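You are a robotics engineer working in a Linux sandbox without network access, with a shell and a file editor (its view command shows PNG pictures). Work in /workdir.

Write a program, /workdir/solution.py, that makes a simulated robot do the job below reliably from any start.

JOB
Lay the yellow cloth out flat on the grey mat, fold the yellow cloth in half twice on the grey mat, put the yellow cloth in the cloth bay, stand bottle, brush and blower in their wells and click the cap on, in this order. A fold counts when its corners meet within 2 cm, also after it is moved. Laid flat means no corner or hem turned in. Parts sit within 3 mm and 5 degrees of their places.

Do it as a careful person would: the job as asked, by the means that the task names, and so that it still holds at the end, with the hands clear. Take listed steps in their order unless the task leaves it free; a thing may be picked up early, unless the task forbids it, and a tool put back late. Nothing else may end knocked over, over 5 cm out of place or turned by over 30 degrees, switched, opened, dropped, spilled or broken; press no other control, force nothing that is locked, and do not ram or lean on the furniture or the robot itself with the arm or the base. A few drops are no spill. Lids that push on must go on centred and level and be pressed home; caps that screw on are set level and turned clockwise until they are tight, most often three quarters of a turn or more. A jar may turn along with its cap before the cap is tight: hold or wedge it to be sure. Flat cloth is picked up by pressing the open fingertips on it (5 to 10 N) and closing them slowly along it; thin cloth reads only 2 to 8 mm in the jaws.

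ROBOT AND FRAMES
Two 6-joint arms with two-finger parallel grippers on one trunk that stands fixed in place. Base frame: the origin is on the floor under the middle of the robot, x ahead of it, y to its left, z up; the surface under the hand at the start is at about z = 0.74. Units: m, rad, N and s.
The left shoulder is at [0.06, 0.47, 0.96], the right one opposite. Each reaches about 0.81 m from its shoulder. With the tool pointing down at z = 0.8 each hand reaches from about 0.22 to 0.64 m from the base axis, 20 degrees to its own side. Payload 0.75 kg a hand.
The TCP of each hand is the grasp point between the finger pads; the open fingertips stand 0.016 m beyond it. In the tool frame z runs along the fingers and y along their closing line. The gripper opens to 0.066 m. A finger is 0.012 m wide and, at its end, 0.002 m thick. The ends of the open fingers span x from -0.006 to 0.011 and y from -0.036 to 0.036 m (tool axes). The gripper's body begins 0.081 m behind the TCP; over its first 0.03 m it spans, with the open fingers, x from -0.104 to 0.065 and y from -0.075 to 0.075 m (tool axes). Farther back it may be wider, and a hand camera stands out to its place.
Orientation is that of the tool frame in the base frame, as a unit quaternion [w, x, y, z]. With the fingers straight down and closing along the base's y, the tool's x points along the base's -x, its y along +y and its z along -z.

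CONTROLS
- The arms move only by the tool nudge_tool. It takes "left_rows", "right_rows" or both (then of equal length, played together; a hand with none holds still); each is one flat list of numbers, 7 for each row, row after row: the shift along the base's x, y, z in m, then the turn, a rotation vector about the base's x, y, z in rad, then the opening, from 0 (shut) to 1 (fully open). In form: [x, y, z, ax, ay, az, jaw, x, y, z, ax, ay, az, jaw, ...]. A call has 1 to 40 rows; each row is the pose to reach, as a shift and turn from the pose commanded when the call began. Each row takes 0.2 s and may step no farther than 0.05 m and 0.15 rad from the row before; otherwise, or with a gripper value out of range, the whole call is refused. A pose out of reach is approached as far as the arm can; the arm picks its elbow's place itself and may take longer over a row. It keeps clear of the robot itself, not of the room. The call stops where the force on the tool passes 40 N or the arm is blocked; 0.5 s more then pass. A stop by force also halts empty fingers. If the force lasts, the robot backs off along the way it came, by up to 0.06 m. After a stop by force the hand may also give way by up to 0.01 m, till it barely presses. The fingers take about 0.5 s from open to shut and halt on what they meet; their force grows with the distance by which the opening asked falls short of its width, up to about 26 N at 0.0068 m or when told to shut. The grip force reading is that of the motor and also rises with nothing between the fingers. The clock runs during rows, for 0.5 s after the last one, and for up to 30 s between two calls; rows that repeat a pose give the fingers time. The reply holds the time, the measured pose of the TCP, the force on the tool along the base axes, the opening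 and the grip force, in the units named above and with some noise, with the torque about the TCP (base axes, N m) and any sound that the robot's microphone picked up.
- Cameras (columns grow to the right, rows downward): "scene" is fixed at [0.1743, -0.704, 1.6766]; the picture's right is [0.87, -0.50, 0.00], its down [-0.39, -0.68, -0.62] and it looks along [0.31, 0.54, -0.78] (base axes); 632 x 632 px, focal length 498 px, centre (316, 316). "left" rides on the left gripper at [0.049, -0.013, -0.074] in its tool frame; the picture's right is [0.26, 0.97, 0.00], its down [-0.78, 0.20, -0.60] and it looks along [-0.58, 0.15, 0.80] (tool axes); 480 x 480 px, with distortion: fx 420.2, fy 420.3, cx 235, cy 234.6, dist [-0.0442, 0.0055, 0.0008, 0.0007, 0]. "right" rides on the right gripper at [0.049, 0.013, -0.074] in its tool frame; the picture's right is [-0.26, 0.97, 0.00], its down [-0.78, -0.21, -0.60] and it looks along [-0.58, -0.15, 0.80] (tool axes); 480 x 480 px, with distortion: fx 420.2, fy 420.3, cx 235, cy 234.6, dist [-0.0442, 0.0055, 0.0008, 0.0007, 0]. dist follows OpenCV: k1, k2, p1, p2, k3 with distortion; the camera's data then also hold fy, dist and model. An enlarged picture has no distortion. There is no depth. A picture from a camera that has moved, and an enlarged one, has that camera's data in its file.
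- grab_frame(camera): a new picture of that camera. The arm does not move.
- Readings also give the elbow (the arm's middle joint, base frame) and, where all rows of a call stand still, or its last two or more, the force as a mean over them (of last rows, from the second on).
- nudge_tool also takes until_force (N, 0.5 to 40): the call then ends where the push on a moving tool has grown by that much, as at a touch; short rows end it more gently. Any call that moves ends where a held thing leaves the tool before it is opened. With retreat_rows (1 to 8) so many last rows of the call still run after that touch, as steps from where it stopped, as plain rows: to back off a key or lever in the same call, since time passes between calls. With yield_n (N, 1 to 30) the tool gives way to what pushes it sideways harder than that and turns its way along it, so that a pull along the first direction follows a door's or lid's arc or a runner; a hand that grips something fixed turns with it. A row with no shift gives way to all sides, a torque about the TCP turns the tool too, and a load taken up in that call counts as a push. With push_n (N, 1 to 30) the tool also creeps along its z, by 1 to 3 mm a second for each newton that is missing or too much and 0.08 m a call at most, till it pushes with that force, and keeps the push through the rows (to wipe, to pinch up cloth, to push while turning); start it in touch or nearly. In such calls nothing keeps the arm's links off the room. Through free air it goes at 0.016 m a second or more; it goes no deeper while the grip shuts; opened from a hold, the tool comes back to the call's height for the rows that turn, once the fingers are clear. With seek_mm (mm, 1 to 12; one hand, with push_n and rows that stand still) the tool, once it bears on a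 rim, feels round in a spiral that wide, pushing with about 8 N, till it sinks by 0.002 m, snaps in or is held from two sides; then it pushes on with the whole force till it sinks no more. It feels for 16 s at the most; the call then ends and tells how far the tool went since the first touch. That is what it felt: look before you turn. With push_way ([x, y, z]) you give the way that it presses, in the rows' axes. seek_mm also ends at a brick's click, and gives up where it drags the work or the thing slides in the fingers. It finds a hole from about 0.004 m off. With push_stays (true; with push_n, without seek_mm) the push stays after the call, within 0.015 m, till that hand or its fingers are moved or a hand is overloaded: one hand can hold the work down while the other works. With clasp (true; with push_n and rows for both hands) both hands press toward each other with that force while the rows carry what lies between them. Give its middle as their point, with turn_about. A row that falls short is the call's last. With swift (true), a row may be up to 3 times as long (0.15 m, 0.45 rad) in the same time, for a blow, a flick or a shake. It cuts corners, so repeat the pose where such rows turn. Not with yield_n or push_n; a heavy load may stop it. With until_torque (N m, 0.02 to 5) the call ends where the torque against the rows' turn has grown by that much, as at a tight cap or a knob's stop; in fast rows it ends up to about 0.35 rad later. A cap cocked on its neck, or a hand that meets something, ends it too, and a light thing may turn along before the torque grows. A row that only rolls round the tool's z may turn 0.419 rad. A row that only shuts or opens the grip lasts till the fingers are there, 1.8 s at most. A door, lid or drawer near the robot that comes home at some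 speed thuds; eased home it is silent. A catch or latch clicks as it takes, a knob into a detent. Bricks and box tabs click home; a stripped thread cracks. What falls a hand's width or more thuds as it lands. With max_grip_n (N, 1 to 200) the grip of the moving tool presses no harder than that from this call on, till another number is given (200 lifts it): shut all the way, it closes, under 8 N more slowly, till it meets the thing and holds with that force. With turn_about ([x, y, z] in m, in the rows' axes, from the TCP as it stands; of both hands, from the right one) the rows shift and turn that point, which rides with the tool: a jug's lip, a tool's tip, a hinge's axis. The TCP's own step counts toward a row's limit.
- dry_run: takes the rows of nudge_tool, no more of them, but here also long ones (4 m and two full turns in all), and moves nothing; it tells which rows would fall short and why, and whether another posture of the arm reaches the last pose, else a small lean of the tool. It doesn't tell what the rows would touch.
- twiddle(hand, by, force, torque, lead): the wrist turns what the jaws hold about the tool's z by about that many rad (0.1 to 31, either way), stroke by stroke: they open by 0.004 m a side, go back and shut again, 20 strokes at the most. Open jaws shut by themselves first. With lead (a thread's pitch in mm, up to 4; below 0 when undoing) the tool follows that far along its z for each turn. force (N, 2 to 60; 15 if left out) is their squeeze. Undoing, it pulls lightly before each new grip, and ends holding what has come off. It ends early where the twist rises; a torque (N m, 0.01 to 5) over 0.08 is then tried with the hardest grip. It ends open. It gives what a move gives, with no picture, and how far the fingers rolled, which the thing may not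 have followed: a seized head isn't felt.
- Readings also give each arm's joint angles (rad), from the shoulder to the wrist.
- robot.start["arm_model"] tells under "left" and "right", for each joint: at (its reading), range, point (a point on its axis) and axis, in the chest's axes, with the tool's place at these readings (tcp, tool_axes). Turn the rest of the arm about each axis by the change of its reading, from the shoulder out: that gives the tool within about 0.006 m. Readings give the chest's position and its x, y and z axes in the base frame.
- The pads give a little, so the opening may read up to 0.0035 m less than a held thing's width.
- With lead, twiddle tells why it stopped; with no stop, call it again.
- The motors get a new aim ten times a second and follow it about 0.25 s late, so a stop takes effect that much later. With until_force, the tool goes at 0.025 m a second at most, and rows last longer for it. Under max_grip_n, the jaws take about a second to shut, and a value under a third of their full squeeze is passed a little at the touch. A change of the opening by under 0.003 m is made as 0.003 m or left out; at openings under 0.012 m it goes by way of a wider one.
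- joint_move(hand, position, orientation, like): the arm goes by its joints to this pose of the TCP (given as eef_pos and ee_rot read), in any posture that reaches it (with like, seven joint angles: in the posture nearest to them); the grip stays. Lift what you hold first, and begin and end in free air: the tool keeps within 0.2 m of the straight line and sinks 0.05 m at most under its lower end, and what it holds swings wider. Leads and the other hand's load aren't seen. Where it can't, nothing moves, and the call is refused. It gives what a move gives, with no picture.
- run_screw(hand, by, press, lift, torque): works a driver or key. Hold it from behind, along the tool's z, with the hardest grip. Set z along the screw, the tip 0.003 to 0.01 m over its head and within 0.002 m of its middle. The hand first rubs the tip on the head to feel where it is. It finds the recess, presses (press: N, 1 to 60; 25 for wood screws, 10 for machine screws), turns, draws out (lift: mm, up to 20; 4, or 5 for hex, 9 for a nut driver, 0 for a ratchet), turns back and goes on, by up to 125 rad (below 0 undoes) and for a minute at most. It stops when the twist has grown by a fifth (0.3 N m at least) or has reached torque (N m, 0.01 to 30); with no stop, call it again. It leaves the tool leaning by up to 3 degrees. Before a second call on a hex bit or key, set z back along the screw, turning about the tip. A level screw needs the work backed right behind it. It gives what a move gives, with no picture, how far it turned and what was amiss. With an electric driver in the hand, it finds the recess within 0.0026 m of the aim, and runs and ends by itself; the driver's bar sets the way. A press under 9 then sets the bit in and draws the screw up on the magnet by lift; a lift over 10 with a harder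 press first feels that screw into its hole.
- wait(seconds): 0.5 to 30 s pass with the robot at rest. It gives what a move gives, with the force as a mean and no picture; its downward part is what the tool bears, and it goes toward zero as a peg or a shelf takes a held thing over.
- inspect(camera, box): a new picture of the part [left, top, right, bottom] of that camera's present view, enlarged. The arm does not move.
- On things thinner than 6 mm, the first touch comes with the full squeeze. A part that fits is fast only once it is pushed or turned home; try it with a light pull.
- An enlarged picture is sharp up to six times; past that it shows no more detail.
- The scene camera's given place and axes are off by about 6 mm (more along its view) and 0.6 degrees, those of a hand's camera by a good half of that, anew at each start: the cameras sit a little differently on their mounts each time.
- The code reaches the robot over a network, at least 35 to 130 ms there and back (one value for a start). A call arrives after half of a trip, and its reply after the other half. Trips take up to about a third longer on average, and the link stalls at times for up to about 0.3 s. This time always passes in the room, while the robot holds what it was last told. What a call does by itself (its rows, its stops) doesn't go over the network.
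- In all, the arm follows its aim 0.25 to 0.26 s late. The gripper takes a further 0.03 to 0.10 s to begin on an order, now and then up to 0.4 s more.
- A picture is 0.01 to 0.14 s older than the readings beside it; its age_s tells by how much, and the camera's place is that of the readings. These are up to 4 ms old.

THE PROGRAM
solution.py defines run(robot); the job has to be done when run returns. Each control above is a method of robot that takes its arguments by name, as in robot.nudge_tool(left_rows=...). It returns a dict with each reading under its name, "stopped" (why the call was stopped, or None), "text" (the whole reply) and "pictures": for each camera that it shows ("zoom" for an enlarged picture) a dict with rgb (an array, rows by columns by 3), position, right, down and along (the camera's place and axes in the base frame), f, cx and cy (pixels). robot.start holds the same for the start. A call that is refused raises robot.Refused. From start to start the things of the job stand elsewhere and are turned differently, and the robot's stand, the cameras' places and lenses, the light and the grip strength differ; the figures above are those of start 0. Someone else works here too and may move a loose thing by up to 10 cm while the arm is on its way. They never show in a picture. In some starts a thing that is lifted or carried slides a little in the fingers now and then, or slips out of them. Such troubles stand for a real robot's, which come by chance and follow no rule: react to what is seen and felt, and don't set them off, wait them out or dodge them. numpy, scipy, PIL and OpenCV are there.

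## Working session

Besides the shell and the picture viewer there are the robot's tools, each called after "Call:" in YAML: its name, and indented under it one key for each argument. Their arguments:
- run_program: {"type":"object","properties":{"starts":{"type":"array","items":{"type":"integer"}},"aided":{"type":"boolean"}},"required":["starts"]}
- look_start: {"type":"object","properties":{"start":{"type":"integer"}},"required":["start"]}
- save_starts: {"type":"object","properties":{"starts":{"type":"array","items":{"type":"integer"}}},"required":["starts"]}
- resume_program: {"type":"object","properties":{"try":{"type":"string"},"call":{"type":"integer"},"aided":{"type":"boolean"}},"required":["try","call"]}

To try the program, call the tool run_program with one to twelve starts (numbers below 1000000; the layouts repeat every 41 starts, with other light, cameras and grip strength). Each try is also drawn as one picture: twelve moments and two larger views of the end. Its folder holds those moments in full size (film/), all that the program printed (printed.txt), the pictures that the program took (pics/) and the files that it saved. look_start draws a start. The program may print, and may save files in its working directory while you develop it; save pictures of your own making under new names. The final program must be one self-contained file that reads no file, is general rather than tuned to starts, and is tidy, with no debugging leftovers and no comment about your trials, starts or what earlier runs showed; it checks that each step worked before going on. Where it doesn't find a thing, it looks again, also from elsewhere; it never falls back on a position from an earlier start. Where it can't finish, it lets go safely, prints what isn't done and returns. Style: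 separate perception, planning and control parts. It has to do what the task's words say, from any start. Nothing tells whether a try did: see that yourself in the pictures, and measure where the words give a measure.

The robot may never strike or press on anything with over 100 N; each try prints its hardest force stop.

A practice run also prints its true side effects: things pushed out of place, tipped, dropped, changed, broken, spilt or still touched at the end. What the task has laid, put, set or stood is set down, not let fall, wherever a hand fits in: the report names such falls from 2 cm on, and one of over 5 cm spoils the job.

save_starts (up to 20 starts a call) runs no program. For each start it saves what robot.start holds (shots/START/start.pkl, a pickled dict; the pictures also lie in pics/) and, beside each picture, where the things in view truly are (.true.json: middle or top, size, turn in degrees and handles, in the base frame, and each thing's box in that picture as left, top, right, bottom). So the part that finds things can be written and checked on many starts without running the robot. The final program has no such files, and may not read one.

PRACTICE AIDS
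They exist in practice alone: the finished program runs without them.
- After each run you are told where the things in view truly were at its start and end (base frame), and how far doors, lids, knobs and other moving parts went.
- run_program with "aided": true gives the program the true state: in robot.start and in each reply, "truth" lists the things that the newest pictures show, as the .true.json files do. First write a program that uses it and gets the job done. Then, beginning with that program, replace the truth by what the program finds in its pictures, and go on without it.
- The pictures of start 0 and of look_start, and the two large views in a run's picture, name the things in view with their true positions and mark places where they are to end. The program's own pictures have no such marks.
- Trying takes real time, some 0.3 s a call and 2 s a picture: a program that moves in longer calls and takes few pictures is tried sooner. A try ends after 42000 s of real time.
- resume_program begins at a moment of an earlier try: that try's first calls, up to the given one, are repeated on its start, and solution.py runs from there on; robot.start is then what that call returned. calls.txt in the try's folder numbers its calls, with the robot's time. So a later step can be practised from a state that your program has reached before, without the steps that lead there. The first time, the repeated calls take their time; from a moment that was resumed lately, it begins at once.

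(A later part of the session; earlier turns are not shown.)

Call:
run_program:
  starts: [135,137,144,147,157,125,127,148,142,160,162,155]
  aided: true

```text
start 135: the program ran to its end; ended at 521 s after 379 calls; force stops 0; side effects: none; picture: runs/067_start135/film.png
truly, at the start (base frame, m): yellow cloth middle [0.496, 0.2, 0.758], its own corners [[0.405, 0.276, 0.748], [0.415, 0.19, 0.741], [0.523, 0.085, 0.742], [0.531, 0.287, 0.768]], 25% lying open; cloth bay top [0.473, -0.47, 0.752], turned -90.0 degrees; screen cleaner bottle middle [0.329, -0.436, 0.799], turned -13.0 degrees; red vent brush middle [0.329, -0.498, 0.79], turned -90.0 degrees; black dust blower middle [0.329, -0.565, 0.798], turned -90.0 degrees; blue spray cap middle [0.273, -0.353, 0.752], turned 89.0 degrees; cleaning board middle [0.467, -0.47, 0.744], turned -90.0 degrees; blue cleaning case middle [0.502, -0.47, 0.762], turned -90.0 degrees
truly, at the end (base frame, m): yellow cloth middle [0.472, -0.479, 0.757], its own corners [[0.548, -0.409, 0.755], [0.55, -0.406, 0.754], [0.548, -0.411, 0.77], [0.539, -0.405, 0.757]], 25% lying open; grey mat top [0.485, -0.12, 0.74], turned -90.0 degrees; cloth bay top [0.473, -0.47, 0.752], turned -90.0 degrees; screen cleaner bottle middle [0.602, -0.407, 0.803], turned -28.0 degrees; red vent brush middle [0.6, -0.465, 0.794], turned -77.0 degrees; black dust blower middle [0.329, -0.565, 0.798], turned -90.0 degrees; blue spray cap middle [0.273, -0.353, 0.752], turned 89.0 degrees; cleaning board middle [0.467, -0.47, 0.744], turned -90.0 degrees; blue cleaning case middle [0.502, -0.47, 0.762], turned -90.0 degrees; leaflet middle [0.778, -0.059, 0.873], turned -94.0 degrees; white lead plug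 middle [0.596, -0.643, 0.752], turned 0.0 degrees; grey lead plug middle [0.584, -0.703, 0.752], turned -2.0 degrees; white lead middle [0.69, -0.643, 0.751]; lead board middle [0.69, -0.698, 0.744], turned -90.0 degrees; grey lead middle [0.69, -0.703, 0.751]; blue lead middle [0.69, -0.758, 0.75]
None 08:06:20
[274] FLAT after 241 1.0 sides [315, 318, 315, 313] skew 0.8 z [1, 5, 6, 3] at [467, -98] 194
[315] F1 far/near [-2, 1, 1] [-3, 2, 6] sheet [315, 159, 321, 150] 14 excess 19 216
[315] REJECTED the first fold
[394] F2 max 32 near-far [-11, 3, 19] sheet [163, 179, 147, 154] 18 excess 26 268
[394] REJECTED the second fold
[444] BAY max 17 [73, 63, 759] outline [-80, -93] [81, 72] excess 6 318
[480] sits bottle True true [1.1, 1.5, -0.2] 0
[513] sits brush True true [-0.7, 1.3, 0.0] 0
[520] TIME UP parts
real 3352

start 137: the program ran to its end; ended at 520 s after 360 calls; force stops 0; side effects: care cap is still touched; picture: runs/067_start137/film.png
truly, at the start (base frame, m): yellow cloth middle [0.481, 0.189, 0.758], its own corners [[0.365, 0.205, 0.751], [0.416, 0.129, 0.744], [0.585, 0.162, 0.741], [0.435, 0.284, 0.742]], 23% lying open; grey mat top [0.485, -0.12, 0.74], turned -90.0 degrees; cloth bay top [0.473, -0.47, 0.752], turned -90.0 degrees; screen cleaner bottle middle [0.333, -0.438, 0.799], turned 14.0 degrees; red vent brush middle [0.329, -0.498, 0.79], turned -90.0 degrees; black dust blower middle [0.301, -0.596, 0.798], turned 112.0 degrees; blue spray cap middle [0.265, -0.492, 0.752], turned -93.0 degrees; cleaning board middle [0.467, -0.47, 0.744], turned -90.0 degrees
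truly, at the end (base frame, m): yellow cloth middle [0.473, -0.48, 0.757], its own corners [[0.558, -0.421, 0.755], [0.559, -0.416, 0.754], [0.543, -0.404, 0.762], [0.558, -0.408, 0.758]], 26% lying open; grey mat top [0.485, -0.12, 0.74], turned -90.0 degrees; cloth bay top [0.473, -0.47, 0.752], turned -90.0 degrees; screen cleaner bottle middle [0.6, -0.408, 0.803], turned 2.0 degrees; red vent brush middle [0.6, -0.465, 0.794], turned -135.0 degrees; black dust blower middle [0.602, -0.526, 0.802], turned 98.0 degrees; blue spray cap middle [0.336, -0.645, 0.834], turned 180.0 degrees; cleaning board middle [0.467, -0.47, 0.744], turned -90.0 degrees; blue lead plug middle [0.554, -0.758, 0.752], turned -4.0 degrees; grey lead plug middle [0.584, -0.703, 0.752], turned -2.0 degrees; white lead plug middle [0.596, -0.643, 0.752], turned 0.0 degrees; blue cleaning case middle [0.502, -0.47, 0.762], turned -90.0 degrees; leaflet middle [0.833, -0.134, 0.873], turned -93.0 degrees; white lead middle [0.69, -0.643, 0.751]; grey lead middle [0.69, -0.703, 0.751]; lead board middle [0.69, -0.698, 0.744], turned -90.0 degrees
None 08:06:19
[196] FLAT after 164 0.98 sides [309, 318, 313, 310] skew -0.2 z [10, 1, 1, 5] at [466, -92] 125
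[240] F1 far/near [-5, 9, 4] [-4, 9, 1] sheet [317, 152, 318, 154] 9 excess 12 147
[315] F2 max 35 near-far [-7, 26, 5] sheet [161, 171, 157, 154] 13 excess 18 196
[361] BAY max 24 [82, 58, 757] outline [-80, -98] [86, 70] excess 11 245
[394] sits bottle True true [-0.7, -0.0, -0.2] 0
[425] sits brush True true [-0.8, 0.9, 0.0] 0
[457] sits blower True true [1.4, 1.8, 0.0] 0
[520] TIME UP parts
real 3275

start 144: the program ran to its end; ended at 522 s after 284 calls; force stops 0; side effects: none; picture: runs/067_start144/film.png
truly, at the start (base frame, m): yellow cloth middle [0.537, 0.245, 0.76], its own corners [[0.437, 0.288, 0.747], [0.462, 0.229, 0.741], [0.6, 0.133, 0.741], [0.527, 0.334, 0.741]], 23% lying open; grey mat top [0.485, -0.12, 0.74], turned -90.0 degrees; cloth bay top [0.473, -0.47, 0.752], turned -90.0 degrees; screen cleaner bottle middle [0.301, -0.425, 0.799], turned 69.0 degrees; red vent brush middle [0.403, -0.646, 0.75], turned 6.0 degrees; black dust blower middle [0.306, -0.556, 0.798], turned -81.0 degrees; blue spray cap middle [0.307, -0.489, 0.762], turned 88.0 degrees; cleaning board middle [0.467, -0.47, 0.744], turned -90.0 degrees; blue cleaning case middle [0.502, -0.47, 0.762], turned -90.0 degrees; white lead plug middle [0.596, -0.643, 0.752], turned 0.0 degrees; leaflet middle [0.768, -0.042, 0.873], turned -79.0 degrees
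truly, at the end (base frame, m): yellow cloth middle [0.478, -0.071, 0.743], its own corners [[0.31, -0.214, 0.741], [0.361, 0.076, 0.741], [0.644, 0.069, 0.741], [0.615, -0.228, 0.756]], 95% lying open; grey mat top [0.485, -0.12, 0.74], turned -90.0 degrees; cloth bay top [0.473, -0.47, 0.752], turned -90.0 degrees; screen cleaner bottle middle [0.301, -0.425, 0.799], turned 69.0 degrees; red vent brush middle [0.403, -0.646, 0.75], turned 6.0 degrees; black dust blower middle [0.306, -0.556, 0.798], turned -81.0 degrees; blue spray cap middle [0.307, -0.489, 0.762], turned 88.0 degrees; cleaning board middle [0.467, -0.47, 0.744], turned -90.0 degrees; blue cleaning case middle [0.502, -0.47, 0.762], turned -90.0 degrees; leaflet middle [0.768, -0.042, 0.873], turned -79.0 degrees
None 08:06:59
spreading: a pinch came up empty
spreading: a pinch came up empty
[522] TIME UP spread
real 3558

start 147: the program ran to its end; ended at 521 s after 411 calls; force stops 0; side effects: care cap is still touched; picture: runs/067_start147/film.png
truly, at the start (base frame, m): yellow cloth middle [0.468, 0.249, 0.759], its own corners [[0.349, 0.257, 0.747], [0.408, 0.193, 0.746], [0.59, 0.211, 0.745], [0.441, 0.353, 0.741]], 22% lying open; cloth bay top [0.473, -0.42, 0.752], turned -90.0 degrees; screen cleaner bottle middle [0.3, -0.445, 0.799], turned 164.0 degrees; red vent brush middle [0.346, -0.46, 0.79], turned 88.0 degrees; black dust blower middle [0.326, -0.544, 0.798], turned 5.0 degrees; blue spray cap middle [0.339, -0.339, 0.762], turned 138.0 degrees; cleaning board middle [0.467, -0.42, 0.744], turned -90.0 degrees; blue cleaning case middle [0.502, -0.42, 0.762], turned -90.0 degrees; white lead plug middle [0.596, -0.593, 0.752], turned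 0.0 degrees; grey lead plug middle [0.583, -0.653, 0.752], turned -2.0 degrees; white lead middle [0.69, -0.593, 0.751]
truly, at the end (base frame, m): yellow cloth middle [0.475, -0.429, 0.756], its own corners [[0.561, -0.366, 0.759], [0.561, -0.359, 0.757], [0.552, -0.364, 0.76], [0.555, -0.362, 0.758]], 26% lying open; grey mat top [0.485, -0.07, 0.74], turned -90.0 degrees; cloth bay top [0.473, -0.42, 0.752], turned -90.0 degrees; screen cleaner bottle middle [0.601, -0.359, 0.803], turned 164.0 degrees; red vent brush middle [0.602, -0.417, 0.794], turned 133.0 degrees; black dust blower middle [0.602, -0.477, 0.802], turned -25.0 degrees; blue spray cap middle [0.603, -0.357, 0.856], turned 137.0 degrees; blue cleaning case middle [0.502, -0.42, 0.762], turned -90.0 degrees; cleaning board middle [0.467, -0.42, 0.744], turned -90.0 degrees; leaflet middle [0.752, -0.044, 0.873], turned -88.0 degrees; white lead plug middle [0.596, -0.593, 0.752], turned 0.0 degrees; white lead middle [0.69, -0.593, 0.751]; white lead plug middle [0.784, -0.593, 0.752], turned 179.0 degrees; grey lead plug middle [0.583, -0.653, 0.752], turned -2.0 degrees; lead board middle [0.69, -0.648, 0.744], turned -90.0 degrees; grey lead middle [0.69, -0.653, 0.751]
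None 08:06:19
[254] FLAT after 222 0.98 sides [314, 314, 313, 314] skew 1.2 z [1, 8, 9, 4] at [476, -57] 193
[291] F1 far/near [-3, -2, 8] [0, 7, 11] sheet [316, 162, 323, 151] 8 excess 11 215
[361] F2 max 14 near-far [-7, 5, 5] sheet [157, 174, 168, 155] 10 excess 21 260
[361] REJECTED the second fold
[405] BAY max 10 [84, 57, 759] outline [-84, -97] [89, 73] excess 7 309
[438] sits bottle True true [0.1, -1.0, -0.2] 0
[467] sits brush True true [0.9, -1.2, 0.0] 0
[498] sits blower True true [0.8, 0.7, 0.0] 0
[521] TIME UP parts
real 3448

start 157: the program ran to its end; ended at 523 s after 299 calls; force stops 0; side effects: none; picture: runs/067_start157/film.png
truly, at the start (base frame, m): yellow cloth middle [0.422, 0.301, 0.76], its own corners [[0.342, 0.373, 0.753], [0.357, 0.313, 0.741], [0.445, 0.198, 0.741], [0.436, 0.4, 0.756]], 21% lying open; grey mat top [0.435, -0.07, 0.74], turned -90.0 degrees; cloth bay top [0.423, -0.42, 0.752], turned -90.0 degrees; screen cleaner bottle middle [0.267, -0.4, 0.799], turned -59.0 degrees; red vent brush middle [0.279, -0.448, 0.79], turned -90.0 degrees; black dust blower middle [0.279, -0.515, 0.798], turned -90.0 degrees; blue spray cap middle [0.354, -0.573, 0.752], turned 0.0 degrees; blue cleaning case middle [0.452, -0.42, 0.762], turned -90.0 degrees; cleaning board middle [0.417, -0.42, 0.744], turned -90.0 degrees; white lead plug middle [0.546, -0.593, 0.752], turned 0.0 degrees; white lead middle [0.64, -0.593, 0.751]; grey lead plug middle [0.533, -0.653, 0.752], turned -2.0 degrees
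truly, at the end (base frame, m): yellow cloth middle [0.46, -0.065, 0.742], its own corners [[0.615, 0.096, 0.742], [0.615, -0.22, 0.741], [0.306, -0.224, 0.748], [0.34, 0.049, 0.741]], 97% lying open; grey mat top [0.435, -0.07, 0.74], turned -90.0 degrees; cloth bay top [0.423, -0.42, 0.752], turned -90.0 degrees; screen cleaner bottle middle [0.267, -0.4, 0.799], turned -59.0 degrees; red vent brush middle [0.279, -0.448, 0.79], turned -90.0 degrees; black dust blower middle [0.279, -0.515, 0.798], turned -90.0 degrees; blue spray cap middle [0.354, -0.573, 0.752], turned 0.0 degrees; blue cleaning case middle [0.452, -0.42, 0.762], turned -90.0 degrees; leaflet middle [0.792, -0.041, 0.873], turned -85.0 degrees; cleaning board middle [0.417, -0.42, 0.744], turned -90.0 degrees; white lead plug middle [0.546, -0.593, 0.752], turned 0.0 degrees; white lead middle [0.64, -0.593, 0.751]; white lead plug middle [0.734, -0.593, 0.752], turned 179.0 degrees
None 08:06:16
[49] searched brush err [-0.1, 0.0, -0.2] tilt 0 seen 0.3
spreading: the cloth slipped out
[523] TIME UP spread
real 3583

start 125: the program ran to its end; ended at 520 s after 369 calls; force stops 0; side effects: care cap is still touched; picture: runs/067_start125/film.png
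truly, at the start (base frame, m): yellow cloth middle [0.498, 0.123, 0.76], its own corners [[0.409, 0.2, 0.75], [0.433, 0.126, 0.741], [0.521, 0.012, 0.742], [0.519, 0.205, 0.752]], 24% lying open; cloth bay top [0.473, -0.47, 0.752], turned -90.0 degrees; screen cleaner bottle middle [0.323, -0.343, 0.799], turned 158.0 degrees; red vent brush middle [0.329, -0.498, 0.79], turned -90.0 degrees; black dust blower middle [0.329, -0.565, 0.798], turned -90.0 degrees; blue spray cap middle [0.329, -0.44, 0.762], turned -90.0 degrees; blue cleaning case middle [0.502, -0.47, 0.762], turned -90.0 degrees; cleaning board middle [0.467, -0.47, 0.744], turned -90.0 degrees; white lead plug middle [0.596, -0.643, 0.752], turned 0.0 degrees
truly, at the end (base frame, m): yellow cloth middle [0.461, -0.479, 0.756], its own corners [[0.546, -0.416, 0.755], [0.544, -0.41, 0.754], [0.536, -0.408, 0.761], [0.538, -0.399, 0.756]], 26% lying open; grey mat top [0.485, -0.12, 0.74], turned -90.0 degrees; cloth bay top [0.471, -0.47, 0.752], turned -90.0 degrees; screen cleaner bottle middle [0.599, -0.407, 0.803], turned 128.0 degrees; red vent brush middle [0.6, -0.465, 0.794], turned -76.0 degrees; black dust blower middle [0.598, -0.528, 0.802], turned -119.0 degrees; blue spray cap middle [0.6, -0.407, 0.88], turned -91.0 degrees; blue cleaning case middle [0.5, -0.47, 0.762], turned -90.0 degrees; cleaning board middle [0.467, -0.47, 0.744], turned -90.0 degrees; white lead plug middle [0.596, -0.643, 0.752], turned 0.0 degrees; white lead middle [0.69, -0.643, 0.751]; leaflet middle [0.814, -0.009, 0.873], turned -95.0 degrees; white lead plug middle [0.784, -0.643, 0.752], turned 179.0 degrees; grey lead plug middle [0.583, -0.703, 0.752], turned -2.0 degrees; lead board middle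 [0.69, -0.698, 0.744], turned -90.0 degrees; grey lead middle [0.69, -0.703, 0.751]
None 08:06:55
[223] FLAT after 155 0.98 sides [309, 316, 312, 311] skew -0.2 z [3, 9, 12, 6] at [465, -101] 140
[268] F1 far/near [1, -1, 9] [-1, 10, 13] sheet [312, 161, 320, 148] 16 excess 22 162
[268] REJECTED the first fold
[345] F2 max 28 near-far [-10, 16, 3] sheet [151, 174, 176, 155] 18 excess 25 212
[345] REJECTED the second fold
[393] BAY max 19 [69, 62, 756] outline [-94, -95] [72, 73] excess 17 262
[428] sits bottle True true [-0.5, 1.0, -0.2] 0
[460] sits brush True true [1.4, 0.8, 0.0] 0
[493] sits blower True true [-0.9, -0.3, 0.0] 0
[520] TIME UP parts
real 3187

start 127: the program ran to its end; ended at 522 s after 368 calls; force stops 0; side effects: none; picture: runs/067_start127/film.png
truly, at the start (base frame, m): yellow cloth middle [0.505, 0.271, 0.76], its own corners [[0.425, 0.334, 0.746], [0.443, 0.252, 0.741], [0.538, 0.158, 0.741], [0.524, 0.376, 0.741]], 20% lying open; cloth bay top [0.473, -0.47, 0.752], turned -90.0 degrees; screen cleaner bottle middle [0.306, -0.376, 0.799], turned 45.0 degrees; red vent brush middle [0.329, -0.498, 0.79], turned -90.0 degrees; black dust blower middle [0.329, -0.565, 0.798], turned -90.0 degrees; blue spray cap middle [0.27, -0.447, 0.752], turned -90.0 degrees; cleaning board middle [0.467, -0.47, 0.744], turned -90.0 degrees; blue cleaning case middle [0.502, -0.47, 0.762], turned -90.0 degrees; white lead plug middle [0.596, -0.643, 0.752], turned 0.0 degrees; grey lead plug middle [0.583, -0.703, 0.752], turned -2.0 degrees
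truly, at the end (base frame, m): yellow cloth middle [0.462, -0.476, 0.757], its own corners [[0.531, -0.398, 0.758], [0.533, -0.396, 0.757], [0.53, -0.4, 0.775], [0.542, -0.404, 0.769]], 26% lying open; grey mat top [0.485, -0.12, 0.74], turned -90.0 degrees; cloth bay top [0.473, -0.47, 0.752], turned -90.0 degrees; screen cleaner bottle middle [0.601, -0.408, 0.803], turned 31.0 degrees; red vent brush middle [0.6, -0.467, 0.794], turned -79.0 degrees; black dust blower middle [0.599, -0.529, 0.802], turned -118.0 degrees; blue spray cap middle [0.27, -0.447, 0.752], turned -90.0 degrees; cleaning board middle [0.467, -0.47, 0.744], turned -90.0 degrees; blue cleaning case middle [0.502, -0.47, 0.762], turned -90.0 degrees; leaflet middle [0.837, -0.167, 0.873], turned -78.0 degrees; white lead plug middle [0.596, -0.643, 0.752], turned 0.0 degrees
None 08:06:19
[256] FLAT after 193 0.98 sides [316, 315, 313, 314] skew 0.5 z [1, 5, 7, 7] at [463, -92] 167
[300] F1 far/near [-3, 3, 1] [-4, 3, 5] sheet [314, 161, 319, 139] 11 excess 15 188
[374] F2 max 174 near-far [-63, -55, 13] sheet [155, 165, 155, 153] 21 excess 29 234
[374] REJECTED the second fold
[423] BAY max 19 [61, 71, 765] outline [-90, -91] [73, 73] excess 8 284
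[455] sits bottle True true [0.2, 1.2, -0.2] 0
[488] sits brush True true [-0.5, -0.9, 0.0] 0
[519] sits blower True true [-1.3, -0.9, 0.0] 0
[522] TIME UP parts
real 3282

start 148: the program ran to its end; ended at 522 s after 385 calls; force stops 0; side effects: care bottle is still touched; care bottle does not stay where it was left; picture: runs/067_start148/film.png
truly, at the start (base frame, m): yellow cloth middle [0.496, 0.224, 0.761], its own corners [[0.394, 0.264, 0.745], [0.444, 0.186, 0.742], [0.584, 0.169, 0.741], [0.485, 0.34, 0.741]], 21% lying open; cloth bay top [0.473, -0.47, 0.752], turned -90.0 degrees; screen cleaner bottle middle [0.329, -0.375, 0.799], turned -90.0 degrees; red vent brush middle [0.379, -0.651, 0.75], turned 169.0 degrees; black dust blower middle [0.329, -0.565, 0.798], turned -90.0 degrees; blue spray cap middle [0.329, -0.44, 0.762], turned -90.0 degrees; cleaning board middle [0.467, -0.47, 0.744], turned -90.0 degrees; blue cleaning case middle [0.502, -0.47, 0.762], turned -90.0 degrees; white lead plug middle [0.596, -0.643, 0.752], turned 0.0 degrees; grey lead plug middle [0.583, -0.703, 0.752], turned -2.0 degrees; white lead middle [0.69, -0.643, 0.751]
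truly, at the end (base frame, m): yellow cloth middle [0.465, -0.474, 0.756], its own corners [[0.544, -0.401, 0.756], [0.543, -0.398, 0.755], [0.537, -0.404, 0.769], [0.542, -0.398, 0.759]], 25% lying open; grey mat top [0.485, -0.12, 0.74], turned -90.0 degrees; cloth bay top [0.473, -0.47, 0.752], turned -90.0 degrees; screen cleaner bottle middle [0.6, -0.405, 0.846], turned -58.0 degrees; red vent brush middle [0.379, -0.651, 0.75], turned 169.0 degrees; black dust blower middle [0.329, -0.565, 0.798], turned -90.0 degrees; blue spray cap middle [0.329, -0.44, 0.762], turned -90.0 degrees; blue cleaning case middle [0.502, -0.47, 0.762], turned -90.0 degrees; cleaning board middle [0.467, -0.47, 0.744], turned -90.0 degrees; white lead plug middle [0.596, -0.643, 0.752], turned 0.0 degrees; white lead middle [0.69, -0.643, 0.751]; grey lead plug middle [0.583, -0.703, 0.752], turned -2.0 degrees; white lead plug middle [0.784, -0.643, 0.752], turned 179.0 degrees; lead board middle [0.69, -0.698, 0.744], turned -90.0 degrees; grey lead middle [0.69, -0.703, 0.751]; leaflet middle [0.819, -0.15, 0.873], turned -95.0 degrees
None 08:06:55
spreading: the corner is no longer there
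[328] FLAT after 265 0.98 sides [315, 316, 313, 312] skew 0.7 z [1, 7, 3, 5] at [465, -99] 250
[374] F1 far/near [0, -1, 4] [1, 8, 4] sheet [319, 163, 319, 141] 10 excess 15 272
[449] F2 max 19 near-far [-7, 3, 10] sheet [156, 167, 162, 155] 7 excess 14 318
[499] BAY max 16 [68, 70, 760] outline [-89, -85] [71, 73] excess 5 368
[522] TIME UP parts
real 3309

start 142: the program ran to its end; ended at 521 s after 359 calls; force stops 0; side effects: care cap is still touched; picture: runs/067_start142/film.png
truly, at the start (base frame, m): yellow cloth middle [0.486, 0.188, 0.76], its own corners [[0.399, 0.252, 0.741], [0.415, 0.132, 0.741], [0.575, 0.096, 0.741], [0.484, 0.294, 0.741]], 22% lying open; grey mat top [0.485, -0.12, 0.74], turned -90.0 degrees; cloth bay top [0.473, -0.47, 0.752], turned -90.0 degrees; screen cleaner bottle middle [0.302, -0.347, 0.799], turned -42.0 degrees; red vent brush middle [0.325, -0.518, 0.79], turned -19.0 degrees; black dust blower middle [0.329, -0.565, 0.798], turned -90.0 degrees; blue spray cap middle [0.307, -0.446, 0.762], turned 107.0 degrees; cleaning board middle [0.467, -0.47, 0.744], turned -90.0 degrees; blue cleaning case middle [0.502, -0.47, 0.762], turned -90.0 degrees
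truly, at the end (base frame, m): yellow cloth middle [0.464, -0.472, 0.757], its own corners [[0.543, -0.401, 0.757], [0.539, -0.395, 0.756], [0.537, -0.403, 0.764], [0.541, -0.397, 0.761]], 25% lying open; grey mat top [0.485, -0.12, 0.74], turned -90.0 degrees; cloth bay top [0.473, -0.47, 0.752], turned -90.0 degrees; screen cleaner bottle middle [0.6, -0.407, 0.803], turned -72.0 degrees; red vent brush middle [0.602, -0.467, 0.794], turned -33.0 degrees; black dust blower middle [0.6, -0.528, 0.802], turned -118.0 degrees; blue spray cap middle [0.306, -0.446, 0.837], turned 106.0 degrees; cleaning board middle [0.467, -0.47, 0.744], turned -90.0 degrees; blue cleaning case middle [0.502, -0.47, 0.762], turned -90.0 degrees; leaflet middle [0.846, -0.12, 0.873], turned -91.0 degrees; white lead plug middle [0.596, -0.643, 0.752], turned 0.0 degrees; grey lead plug middle [0.583, -0.703, 0.752], turned -2.0 degrees; white lead middle [0.69, -0.643, 0.751]
None 08:06:56
spreading: the corner is no longer there
[236] FLAT after 169 0.98 sides [310, 316, 315, 310] skew -0.1 z [5, 7, 1, 6] at [466, -98] 148
[276] F1 far/near [3, -5, 6] [3, 10, 2] sheet [320, 165, 319, 140] 9 excess 13 169
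[358] F2 max 30 near-far [-16, 8, 7] sheet [165, 180, 155, 155] 7 excess 27 219
[358] REJECTED the second fold
[407] BAY max 11 [67, 71, 760] outline [-91, -83] [71, 75] excess 11 268
[441] sits bottle True true [-1.0, 1.4, -0.2] 0
[476] sits brush True true [1.3, -0.8, 0.0] 0
[508] sits blower True true [-0.6, -0.0, 0.0] 0
[521] TIME UP parts
real 3309

start 160: the program ran to its end; ended at 521 s after 347 calls; force stops 0; side effects: care puffer is still touched; picture: runs/067_start160/film.png
truly, at the start (base frame, m): yellow cloth middle [0.469, 0.141, 0.76], its own corners [[0.359, 0.144, 0.749], [0.418, 0.065, 0.741], [0.581, 0.117, 0.743], [0.426, 0.241, 0.741]], 21% lying open; grey mat top [0.435, -0.17, 0.74], turned -90.0 degrees; cloth bay top [0.423, -0.52, 0.752], turned -90.0 degrees; screen cleaner bottle middle [0.262, -0.443, 0.799], turned -135.0 degrees; red vent brush middle [0.279, -0.548, 0.79], turned -90.0 degrees; black dust blower middle [0.271, -0.62, 0.798], turned 158.0 degrees; blue spray cap middle [0.279, -0.49, 0.762], turned -90.0 degrees; cleaning board middle [0.417, -0.52, 0.744], turned -90.0 degrees; blue cleaning case middle [0.452, -0.52, 0.762], turned -90.0 degrees
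truly, at the end (base frame, m): yellow cloth middle [0.414, -0.533, 0.756], its own corners [[0.492, -0.465, 0.755], [0.492, -0.463, 0.753], [0.487, -0.46, 0.763], [0.489, -0.453, 0.758]], 27% lying open; grey mat top [0.435, -0.17, 0.74], turned -90.0 degrees; cloth bay top [0.423, -0.52, 0.752], turned -90.0 degrees; screen cleaner bottle middle [0.55, -0.457, 0.803], turned -133.0 degrees; red vent brush middle [0.551, -0.515, 0.794], turned -78.0 degrees; black dust blower middle [0.27, -0.621, 0.798], turned 157.0 degrees; blue spray cap middle [0.279, -0.49, 0.762], turned -90.0 degrees; cleaning board middle [0.417, -0.52, 0.744], turned -90.0 degrees; blue cleaning case middle [0.452, -0.52, 0.762], turned -90.0 degrees; white lead plug middle [0.546, -0.693, 0.752], turned 0.0 degrees; grey lead plug middle [0.533, -0.753, 0.752], turned -2.0 degrees; blue lead plug middle [0.503, -0.808, 0.752], turned -4.0 degrees; leaflet middle [0.766, -0.148, 0.873], turned -101.0 degrees; white lead middle [0.64, -0.693, 0.751]; lead board middle [0.64, -0.748, 0.744], turned -90.0 degrees; grey lead middle [0.64, -0.753, 0.751]
None 08:06:55
[269] FLAT after 203 1.0 sides [317, 318, 314, 314] skew 0.4 z [1, 1, 1, 6] at [425, -141] 161
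[316] F1 far/near [-3, 5, 1] [-2, 10, 0] sheet [316, 153, 318, 153] 9 excess 12 183
[393] F2 max 31 near-far [-11, 21, 6] sheet [164, 194, 156, 149] 10 excess 41 233
[393] REJECTED the second fold
[442] BAY max 13 [67, 60, 757] outline [-89, -98] [71, 70] excess 15 283
[476] sits bottle True true [-1.1, 1.3, -0.2] 0
[509] sits brush True true [-0.1, 1.1, 0.0] 0
[520] TIME UP parts
real 3296

start 162: the program ran to its end; ended at 521 s after 314 calls; force stops 0; side effects: none; picture: runs/067_start162/film.png
truly, at the start (base frame, m): yellow cloth middle [0.455, 0.106, 0.758], its own corners [[0.336, 0.12, 0.748], [0.391, 0.059, 0.741], [0.557, 0.068, 0.741], [0.457, 0.222, 0.741]], 27% lying open; grey mat top [0.435, -0.17, 0.74], turned -90.0 degrees; cloth bay top [0.423, -0.52, 0.752], turned -90.0 degrees; screen cleaner bottle middle [0.279, -0.425, 0.799], turned -90.0 degrees; red vent brush middle [0.279, -0.548, 0.79], turned -90.0 degrees; black dust blower middle [0.316, -0.712, 0.759], turned 4.0 degrees; blue spray cap middle [0.279, -0.49, 0.762], turned -90.0 degrees; cleaning board middle [0.417, -0.52, 0.744], turned -90.0 degrees; blue cleaning case middle [0.452, -0.52, 0.762], turned -90.0 degrees
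truly, at the end (base frame, m): yellow cloth middle [0.397, -0.136, 0.744], its own corners [[0.246, -0.291, 0.75], [0.294, -0.025, 0.741], [0.516, 0.021, 0.746], [0.554, -0.283, 0.742]], 83% lying open; grey mat top [0.435, -0.17, 0.74], turned -90.0 degrees; cloth bay top [0.423, -0.52, 0.752], turned -90.0 degrees; red vent brush middle [0.279, -0.548, 0.79], turned -90.0 degrees; black dust blower middle [0.316, -0.712, 0.759], turned 4.0 degrees; blue spray cap middle [0.279, -0.49, 0.762], turned -90.0 degrees; leaflet middle [0.783, -0.222, 0.873], turned -109.0 degrees; blue cleaning case middle [0.452, -0.52, 0.762], turned -90.0 degrees; cleaning board middle [0.417, -0.52, 0.744], turned -90.0 degrees; white lead plug middle [0.546, -0.693, 0.752], turned 0.0 degrees; white lead middle [0.64, -0.693, 0.751]
None 08:06:59
[87] searched blower err [-0.2, 0.7, 0.3] tilt 90 seen 89.9
[521] TIME UP spread
real 3207

start 155: the program ran to its end; ended at 521 s after 361 calls; force stops 0; side effects: none; picture: runs/067_start155/film.png
truly, at the start (base frame, m): yellow cloth middle [0.403, 0.204, 0.76], its own corners [[0.311, 0.257, 0.746], [0.339, 0.198, 0.741], [0.455, 0.089, 0.741], [0.422, 0.314, 0.741]], 22% lying open; grey mat top [0.435, -0.07, 0.74], turned -90.0 degrees; cloth bay top [0.423, -0.42, 0.752], turned -90.0 degrees; screen cleaner bottle middle [0.279, -0.325, 0.799], turned -90.0 degrees; red vent brush middle [0.279, -0.448, 0.79], turned -90.0 degrees; black dust blower middle [0.279, -0.515, 0.798], turned -90.0 degrees; blue spray cap middle [0.248, -0.373, 0.762], turned 36.0 degrees; cleaning board middle [0.417, -0.42, 0.744], turned -90.0 degrees; blue cleaning case middle [0.452, -0.42, 0.762], turned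 -90.0 degrees
truly, at the end (base frame, m): yellow cloth middle [0.425, -0.061, 0.742], its own corners [[0.582, -0.22, 0.743], [0.312, -0.188, 0.745], [0.265, 0.094, 0.746], [0.577, 0.097, 0.753]], 98% lying open; grey mat top [0.435, -0.07, 0.74], turned -90.0 degrees; cloth bay top [0.423, -0.42, 0.752], turned -90.0 degrees; screen cleaner bottle middle [0.314, -0.595, 0.791], turned -135.0 degrees; red vent brush middle [0.279, -0.448, 0.79], turned -90.0 degrees; black dust blower middle [0.279, -0.515, 0.798], turned -90.0 degrees; blue spray cap middle [0.248, -0.373, 0.762], turned 36.0 degrees; leaflet middle [0.782, -0.169, 0.873], turned -72.0 degrees; blue cleaning case middle [0.452, -0.42, 0.762], turned -90.0 degrees; cleaning board middle [0.417, -0.42, 0.744], turned -90.0 degrees; white lead plug middle [0.546, -0.593, 0.752], turned 0.0 degrees; white lead middle [0.64, -0.593, 0.751]; white lead plug middle [0.734, -0.593, 0.752], turned 179.0 degrees
None 08:06:19
[521] TIME UP spread
real 3218
```

```bash
cd /workdir; cp -r src src_067; for s in 135 137 147 125; do echo == $s; grep -h "clamped\|meet\|\] down\|\] out \|F2 max\|LAYERS\|BAY" runs/067_start$s/log.txt | cut -c1-170; done
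```

```text
== 135
[236 342] clamped: depth 14 moved [[10, 3, 4], [4, -2, 8]] near-tip [[-15, 14, -6], [-24, 11, 4]] 0.0024
[248 366] meet: miss [7, 1] true [10, -2] near-far [-16, -7, 26] z 18
[250 367] meet: miss [6, 1] true [6, -3] near-far [-13, -6, 22] z 15
[252 368] meet: miss [6, 1] true [6, -4] near-far [-13, -5, 23] z 14
[254 369] meet: miss [6, 1] true [7, -4] near-far [-13, -5, 23] z 14
[256 370] down far [[2, 0, 4], [-2, 0, 5]] near [[-12, -10, 30], [-13, 1, 26]] near-tip [[19, 2, 15], [18, 13, 11]] [0.0024, 0.002]
[263 380] out far [[2, 0, 2], [-2, 0, 3]] near [[-9, -3, 32], [-12, 10, 10]] near-tip [[46, -34, -34], [44, -21, -56]] [0.0168, 0.016]
[268 394] F2 max 32 near-far [-11, 3, 19] sheet [163, 179, 147, 154] 18 excess 26 268
[272 394] LAYERS before tip [-98, 301, 139] diag 0.57 286 z 2 [[-2, 2, 1], [-10, 4, 30], [-5, 16, 8]] 32
[288 416] clamped square 0.0053 moved [[-9, 3, 0], [-9, 2, 0], [-8, 6, -10], [-10, 1, -4]]
[289 416] LAYERS start tip [2, 345, 14] diag 0.71 173 z 2 [[-2, 2, 1], [-7, 7, 20], [-5, 17, 4]] 22
[291 418] LAYERS 0 tip [33, 283, 21] diag 1.08 172 z 2 [[-2, 2, 1], [-7, 7, 20], [-5, 16, 3]] 23
[293 420] LAYERS 1 tip [54, 216, 31] diag 1.39 167 z 2 [[-2, 2, 1], [-6, 7, 20], [-5, 16, 3]] 22
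[295 422] LAYERS 1.5 tip [53, 180, 36] diag 1.39 165 z 2 [[-2, 2, 1], [-7, 6, 20], [-5, 16, 3]] 22
[297 424] LAYERS 2 tip [56, 139, 49] diag 1.31 158 z 2 [[-1, 2, 1], [-6, 7, 19], [-4, 16, 3]] 21
[299 426] LAYERS 2.5 tip [54, 98, 48] diag 1.30 162 z 2 [[-3, 2, 1], [-7, 6, 19], [-5, 16, 3]] 21
[301 427] LAYERS 3 tip [52, 61, 47] diag 1.34 163 z 1 [[-2, 1, 2], [-2, 7, 14], [-6, 16, 3]] 17
[303 429] LAYERS 3.5 tip [33, 31, 47] diag 1.12 162 z 2 [[-3, 1, 1], [0, 4, 9], [-5, 12, 1]] 13
[305 430] LAYERS 4 tip [11, 2, 45] diag 0.98 164 z 9 [[-4, -1, 4], [-1, 4, 36], [-4, 10, 13]] 36
[307 432] LAYERS 4.5 tip [-20, -27, 35] diag 0.82 172 z 15 [[-4, -1, 1], [-6, -2, 14], [-9, 8, 2]] 16
[309 434] LAYERS 5 tip [-49, -51, 26] diag 0.74 171 z 14 [[-4, -2, 1], [-5, -2, 15], [-8, 7, 3]] 16
[312 437] LAYERS released tip [-56, -78, 76] diag 0.82 195 z 14 [[-4, -1, 1], [-5, -2, 16], [-7, 9, 3]] 17
[318 444] BAY max 17 [73, 63, 759] outline [-80, -93] [81, 72] excess 6 318
== 137
[166 267] clamped: depth 16 moved [[8, 0, 14], [8, -1, 21]] near-tip [[-17, 12, 7], [-21, 20, 15]] 0.0024
[177 288] meet: miss [9, -2] true [13, -12] near-far [-30, 6, 38] z 20
[179 289] meet: miss [6, -1] true [10, -11] near-far [-26, 5, 31] z 15
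[181 290] meet: miss [3, -2] true [10, -13] near-far [-27, 7, 31] z 15
[183 291] meet: miss [2, -2] true [11, -13] near-far [-27, 7, 30] z 14
[184 291] down far [[1, -4, 2], [-1, 4, 9]] near [[-25, 0, 35], [-30, 15, 37]] near-tip [[11, 5, 21], [5, 20, 23]] [0.0024, 0.0021]
[191 300] out far [[2, -4, 1], [-2, 4, 1]] near [[-16, 25, 8], [-5, 25, 4]] near-tip [[37, 16, -53], [48, 16, -57]] [0.0168, 0.0164]
[196 315] F2 max 35 near-far [-7, 26, 5] sheet [161, 171, 157, 154] 13 excess 18 196
[200 315] LAYERS before tip [-90, 307, 139] diag 0.61 281 z 1 [[1, 9, 0], [2, 34, 7], [11, 28, 3]] 35
[215 334] clamped square 0.0059 moved [[-5, 1, 0], [-5, 0, 0], [-9, -2, 1], [-6, -1, 0]]
[216 334] LAYERS start tip [26, 349, 14] diag 0.84 163 z 1 [[3, 8, 0], [5, 34, 8], [15, 24, 3]] 35
[218 336] LAYERS 0 tip [40, 285, 20] diag 1.07 161 z 1 [[3, 7, 0], [5, 33, 8], [15, 24, 3]] 35
[220 338] LAYERS 1 tip [55, 217, 31] diag 1.33 159 z 1 [[2, 8, 1], [4, 33, 8], [15, 24, 4]] 34
[222 340] LAYERS 1.5 tip [56, 180, 37] diag 1.33 157 z 1 [[2, 8, 0], [4, 33, 8], [15, 24, 3]] 34
[224 342] LAYERS 2 tip [55, 140, 48] diag 1.25 151 z 1 [[3, 9, 0], [4, 34, 7], [15, 25, 3]] 35
[226 344] LAYERS 2.5 tip [55, 99, 52] diag 1.25 153 z 1 [[3, 8, 1], [3, 33, 8], [13, 23, 4]] 34
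[228 346] LAYERS 3 tip [51, 61, 46] diag 1.31 158 z 1 [[1, 7, 0], [1, 28, 4], [12, 19, 2]] 28
[230 347] LAYERS 3.5 tip [33, 31, 43] diag 1.11 160 z 1 [[0, 3, 1], [-3, 25, 5], [7, 15, 2]] 26
[232 348] LAYERS 4 tip [12, 0, 44] diag 0.98 159 z 8 [[0, 0, 10], [-2, 23, 15], [7, 12, 7]] 27
[234 350] LAYERS 4.5 tip [-20, -26, 34] diag 0.81 171 z 16 [[-4, -4, 2], [-14, 16, 24], [-2, 4, 21]] 32
[236 352] LAYERS 5 tip [-48, -53, 27] diag 0.67 171 z 16 [[-5, -4, 1], [-7, 20, 8], [3, 7, 4]] 25
[239 354] LAYERS released tip [-71, -71, 78] diag 0.68 201 z 14 [[-4, -3, 1], [-5, 19, 8], [4, 7, 4]] 24
[245 361] BAY max 24 [82, 58, 757] outline [-80, -98] [86, 70] excess 11 245
== 147
[234 316] clamped: depth 14 moved [[7, -1, 7], [5, -3, 7]] near-tip [[-18, 4, 1], [-20, 9, 12]] 0.0026
[245 336] meet: miss [7, -2] true [6, -5] near-far [-15, -2, 19] z 19
[247 337] meet: miss [1, -1] true [0, -4] near-far [-9, -4, 16] z 14
[248 337] down far [[1, 1, 4], [-1, -1, 10]] near [[-5, -9, 21], [-13, 2, 25]] near-tip [[20, 4, 7], [12, 15, 11]] [0.0025, 0.0022]
[255 346] out far [[0, 1, 3], [0, -1, 7]] near [[-6, 0, 13], [-8, 10, 7]] near-tip [[42, -32, -52], [41, -21, -58]] [0.017, 0.0164]
[260 361] F2 max 14 near-far [-7, 5, 5] sheet [157, 174, 168, 155] 10 excess 21 260
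[264 361] LAYERS before tip [-96, 265, 139] diag 0.64 279 z 3 [[-1, -2, 4], [-5, 3, 10], [-1, 12, 4]] 14
[279 380] clamped square 0.0034 moved [[-2, 2, 0], [-2, 2, 1], [-4, 3, -1], [-2, 0, 0]]
[280 380] LAYERS start tip [-1, 306, 14] diag 0.78 181 z 3 [[-1, -1, 5], [-6, 6, 9], [-1, 11, 4]] 12
[282 382] LAYERS 0 tip [29, 255, 21] diag 1.11 179 z 3 [[-2, -2, 5], [-6, 5, 9], [0, 10, 4]] 12
[284 384] LAYERS 1 tip [55, 201, 30] diag 1.41 177 z 3 [[-2, -1, 5], [-6, 6, 9], [-1, 11, 4]] 12
[286 385] LAYERS 1.5 tip [56, 171, 37] diag 1.41 175 z 3 [[-2, -1, 5], [-6, 5, 9], [-1, 10, 4]] 12
[288 387] LAYERS 2 tip [55, 140, 48] diag 1.34 170 z 3 [[-2, -1, 4], [-6, 5, 9], [0, 10, 4]] 12
[290 388] LAYERS 2.5 tip [53, 100, 47] diag 1.32 173 z 3 [[-3, -2, 5], [-7, 4, 10], [-1, 10, 4]] 13
[292 390] LAYERS 3 tip [53, 60, 49] diag 1.35 172 z 3 [[-2, -1, 4], [-6, 5, 7], [-2, 9, 3]] 10
[294 391] LAYERS 3.5 tip [33, 32, 48] diag 1.12 174 z 1 [[-3, -3, 3], [-8, 3, 6], [-4, 6, 2]] 10
[296 393] LAYERS 4 tip [11, 0, 44] diag 0.97 173 z 3 [[-4, -1, 8], [-10, 2, 15], [-9, 4, 7]] 18
[298 394] LAYERS 4.5 tip [-19, -26, 34] diag 0.82 175 z 44 [[-4, -5, 0], [-14, -2, 6], [-6, 2, -2]] 15
[300 396] LAYERS 5 tip [-51, -53, 27] diag 0.69 179 z 18 [[-5, -5, 1], [-10, 2, 2], [-7, 2, 1]] 10
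[303 399] LAYERS released tip [-56, -74, 80] diag 0.75 197 z 18 [[-6, -4, 1], [-10, 3, 2], [-6, 2, 1]] 10
[309 405] BAY max 10 [84, 57, 759] outline [-84, -97] [89, 73] excess 7 309
== 125
[181 293] clamped: depth 14 moved [[8, 3, 3], [2, -4, 9]] near-tip [[-17, 8, -4], [-23, 11, 15]] 0.0025
[192 315] meet: miss [10, -4] true [9, -7] near-far [-22, 2, 29] z 19
[194 317] meet: miss [9, -8] true [9, -11] near-far [-22, 5, 26] z 16
[196 318] meet: miss [9, -8] true [9, -11] near-far [-21, 5, 25] z 14
[198 319] meet: miss [9, -8] true [9, -12] near-far [-22, 6, 23] z 14
[200 320] down far [[-1, 0, 6], [1, 0, 8]] near [[-20, -2, 29], [-24, 14, 31]] near-tip [[15, 4, 16], [11, 19, 18]] [0.0025, 0.0021]
[207 330] out far [[-2, 0, 2], [2, 0, 4]] near [[-10, 7, 12], [-15, 22, 1]] near-tip [[43, 5, -47], [39, 20, -58]] [0.0168, 0.017]
[212 345] F2 max 28 near-far [-10, 16, 3] sheet [151, 174, 176, 155] 18 excess 25 212
[216 345] LAYERS before tip [-101, 300, 139] diag 0.64 290 z 2 [[2, -3, 2], [-2, 10, 10], [4, 25, -1]] 28
[232 367] clamped square 0.0052 moved [[-4, -2, 0], [-5, -2, -1], [-6, -4, -3], [-2, -6, 1]]
[233 367] LAYERS start tip [17, 344, 14] diag 0.86 168 z 2 [[1, -2, 1], [-3, 11, 7], [7, 19, 0]] 22
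[235 369] LAYERS 0 tip [38, 283, 20] diag 1.13 167 z 2 [[0, -2, 1], [-3, 11, 7], [7, 20, 0]] 23
[237 371] LAYERS 1 tip [54, 214, 31] diag 1.45 163 z 2 [[0, -3, 1], [-2, 11, 7], [7, 20, 0]] 24
[239 372] LAYERS 1.5 tip [53, 179, 36] diag 1.44 161 z 2 [[1, -2, 1], [-1, 11, 7], [8, 20, 0]] 23
[241 374] LAYERS 2 tip [56, 140, 48] diag 1.39 155 z 2 [[1, -3, 1], [-2, 11, 7], [8, 20, 0]] 24
[243 376] LAYERS 2.5 tip [54, 99, 48] diag 1.35 157 z 2 [[1, -3, 1], [-2, 11, 7], [7, 20, 0]] 24
[245 377] LAYERS 3 tip [54, 60, 48] diag 1.37 159 z 2 [[1, -4, 1], [-2, 10, 6], [8, 18, 0]] 23
[247 379] LAYERS 3.5 tip [32, 31, 48] diag 1.11 160 z 2 [[-2, -4, 1], [-5, 9, 4], [3, 16, -1]] 21
[249 380] LAYERS 4 tip [11, 0, 44] diag 0.94 157 z 9 [[4, -1, 12], [2, 13, 21], [4, 17, 4]] 25
[251 382] LAYERS 4.5 tip [-19, -25, 34] diag 0.82 168 z 17 [[-2, -5, -1], [-8, 4, 12], [-3, 6, 18]] 22
[253 384] LAYERS 5 tip [-51, -52, 27] diag 0.74 167 z 15 [[-3, -6, 0], [-6, 7, 6], [3, 12, 1]] 19
[256 387] LAYERS released tip [-56, -73, 80] diag 0.80 185 z 14 [[-3, -6, 1], [-5, 8, 7], [4, 12, 2]] 19
[262 393] BAY max 19 [69, 62, 756] outline [-94, -95] [72, 73] excess 17 262
```

```bash
cd /workdir; for s in 127 148 142 160; do echo == $s; grep -h "clamped:\|meet\|\] down\|\] out \|F2 max\|LAYERS before\|LAYERS start\|LAYERS rel\|BAY" runs/067_start$s/log.txt | cut -c1-170; done; cat dev/story.py
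```

```text
== 127
[208 328] clamped: depth 14 moved [[4, -5, 5], [5, -4, 5]] near-tip [[-15, 12, -1], [-18, 16, 4]] 0.008
[219 349] meet: miss [-1, -4] true [-3, -1] near-far [-69, -58, 16] z 18
[221 350] meet: miss [-1, -1] true [-3, 3] near-far [-67, -59, 14] z 15
[222 350] down far [[2, -1, 8], [-2, 1, 9]] near [[-131, -108, 16], [-3, -10, 29]] near-tip [[-109, -88, 1], [19, 10, 14]] [0.0024, 0.0022]
[229 360] out far [[2, -1, 4], [-2, 1, 5]] near [[-132, -108, 16], [9, -5, 18]] near-tip [[-86, -132, -50], [55, -29, -48]] [0.0168, 0.0164]
[234 374] F2 max 174 near-far [-63, -55, 13] sheet [155, 165, 155, 153] 21 excess 29 234
[238 374] LAYERS before tip [-95, 309, 138] diag 0.63 266 z 4 [[-1, 3, 1], [-171, -7, 12], [3, -7, 14]] 174
[255 395] LAYERS start tip [3, 338, 13] diag 0.87 172 z 5 [[-1, 3, 2], [-172, 26, 14], [-1, -10, 15]] 175
[278 416] LAYERS released tip [-58, -80, 76] diag 0.92 194 z 17 [[-3, 0, 1], [-5, 0, 18], [-1, -12, 12]] 19
[284 423] BAY max 19 [61, 71, 765] outline [-90, -91] [73, 73] excess 8 284
== 148
[291 400] clamped: depth 14 moved [[13, 6, 4], [3, -2, 16]] near-tip [[-13, 16, -3], [-22, 16, 13]] 0.0025
[303 423] meet: miss [9, -3] true [9, -3] near-far [-24, -4, 31] z 20
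[305 424] meet: miss [2, 1] true [2, 0] near-far [-16, -6, 26] z 14
[306 424] down far [[0, 0, 5], [0, 0, 6]] near [[-15, -16, 32], [-18, 3, 31]] near-tip [[12, 1, 18], [9, 20, 17]] [0.0025, 0.002]
[313 434] out far [[-1, 0, 1], [1, 0, 3]] near [[-6, -4, 19], [-8, 9, 5]] near-tip [[43, -24, -44], [42, -11, -58]] [0.0169, 0.0161]
[318 449] F2 max 19 near-far [-7, 3, 10] sheet [156, 167, 162, 155] 7 excess 14 318
[322 449] LAYERS before tip [-100, 304, 140] diag 0.63 278 z 1 [[0, -1, 2], [-7, 0, 18], [0, 11, 4]] 19
[339 471] LAYERS start tip [1, 339, 13] diag 0.85 176 z 1 [[0, -1, 2], [-8, 4, 16], [1, 9, 3]] 18
[362 492] LAYERS released tip [-59, -80, 78] diag 0.87 199 z 15 [[-2, -3, 1], [-8, 1, 14], [-1, 1, 4]] 16
[368 499] BAY max 16 [68, 70, 760] outline [-89, -85] [71, 73] excess 5 368
== 142
[188 307] clamped: depth 14 moved [[11, -1, 12], [11, -2, 21]] near-tip [[-15, 8, 3], [-12, 17, 14]] 0.0026
[199 329] meet: miss [6, -2] true [10, -5] near-far [-27, 3, 24] z 19
[201 330] meet: miss [4, -1] true [6, -3] near-far [-22, 1, 20] z 15
[203 331] meet: miss [4, 0] true [6, -3] near-far [-23, 1, 19] z 14
[205 332] meet: miss [4, 1] true [6, -2] near-far [-23, 0, 18] z 13
[207 334] down far [[-1, 2, 4], [1, -2, 7]] near [[-15, -6, 22], [-29, 5, 28]] near-tip [[16, 9, 8], [1, 20, 14]] [0.0023, 0.0023]
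[214 343] out far [[-2, 2, 4], [2, -2, 4]] near [[-10, 1, 10], [-23, 13, 12]] near-tip [[46, -27, -58], [33, -15, -56]] [0.0168, 0.0162]
[219 358] F2 max 30 near-far [-16, 8, 7] sheet [165, 180, 155, 155] 7 excess 27 219
[223 358] LAYERS before tip [-95, 308, 138] diag 0.58 284 z 4 [[1, -6, 0], [-7, 4, 6], [-12, 20, 8]] 30
[239 378] LAYERS start tip [26, 335, 15] diag 0.85 172 z 4 [[0, -6, 0], [-7, 6, 12], [-7, 19, 13]] 29
[262 400] LAYERS released tip [-56, -73, 81] diag 0.88 192 z 16 [[-2, -7, 1], [-7, -4, 8], [0, -3, 5]] 11
[268 407] BAY max 11 [67, 71, 760] outline [-91, -83] [71, 75] excess 11 268
== 160
[203 344] clamped: depth 14 moved [[4, 0, 15], [13, -3, 26]] near-tip [[-16, 13, 7], [-9, 20, 18]] 0.0024
[214 365] meet: miss [5, -2] true [12, -12] near-far [-29, 12, 34] z 21
[216 367] meet: miss [5, 1] true [7, -8] near-far [-23, 8, 26] z 13
[218 368] meet: miss [3, 0] true [3, -8] near-far [-19, 7, 28] z 14
[220 369] meet: miss [-1, 0] true [0, -9] near-far [-16, 8, 27] z 14
[221 369] down far [[1, -3, 1], [-1, 3, 3]] near [[-10, 3, 26], [-22, 13, 32]] near-tip [[14, 12, 12], [2, 22, 18]] [0.0024, 0.002]
[228 378] out far [[1, -3, 1], [-1, 3, 4]] near [[-11, 16, 14], [-13, 25, 3]] near-tip [[38, -19, -50], [36, -10, -61]] [0.0168, 0.0168]
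[233 393] F2 max 31 near-far [-11, 21, 6] sheet [164, 194, 156, 149] 10 excess 41 233
[237 393] LAYERS before tip [-51, 360, 139] diag 0.57 275 z 1 [[2, 6, 3], [0, 22, 13], [3, 31, 2]] 31
[254 414] LAYERS start tip [54, 401, 15] diag 0.76 163 z 1 [[1, 6, 2], [-1, 24, 12], [6, 30, 2]] 31
[277 436] LAYERS released tip [-60, -72, 80] diag 0.78 183 z 13 [[-1, -1, 2], [-1, 6, 10], [6, 8, 5]] 13
[283 442] BAY max 13 [67, 60, 757] outline [-89, -98] [71, 70] excess 15 283
import sys,re
for a in sys.argv[1:]:
    run=a.split(':')[0].replace('_','_start'); lo,hi=[float(x) for x in (a.split(':')+['0','9999'])[1:3]] if a.count(':')==2 else (0,9999)
    print('==',a); line=''
    for l in open(f'/workdir/runs/{run}/log.txt'):
        m=re.match(r'\[(\d+) (\d+)\] +(.*)',l)
        if not m or not lo<=float(m[2])<=hi: continue
        t,s=m[2],m[3]
        if s.startswith('pinched'): line+=' pinch '+' '.join('%s%s@%s/%.1f'%(h,c,dd,float(o)*1000) for h,c,dd,o in re.findall(r"'(\w)': \((\d), (\d+), \[.*?\], ([\d.]+)\)",s))
        elif s.startswith('stretched'): line+=' str '+s.split()[1]
        elif s.startswith('outline'):
            m2=re.match(r'outline area ([\d.]+) open ([\d.]+) sides (\[.*?\]) skew (\S+) z (\[.*?\])',s)
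            line+=f'\n {t}: A{m2[1]} sk{m2[4]} z{m2[5]}'.replace(', ',',') if m2 else f'\n {t}: A'+s.split()[2]
        elif s.startswith('square'): line+=' '+re.sub(r'square support ([\d.]+) skew (\S+) corners (\[.*?\]) faults (.*)',r'sup\1 q\2 \3 \4',s).replace(', ',',').replace(': ',':')
        elif s.startswith('true corners'): line+=' T'+str([int(b) for a_,b in re.findall(r'\((-?\d+), (\d+)\)',s)]).replace(' ','')
        elif s.startswith('ears'): line+=' E'+s[5:].replace("'",'').replace(', ',',')
        elif s.startswith(('F1','F2','BAY')): line+=' '+s.replace(', ',',')
        elif s.startswith('ACT'): line+=' => '+('lay'+(' FLIP' if "'flip': 1" in s else '' if 'flip' in s else ' (opposite)') if 'spread_once' in s else s[4:].split(' lean')[0])
        elif s.startswith(('spreading','STOP','FAILED')): line+=' !!'+s[:60]
    print(line[1:])
```

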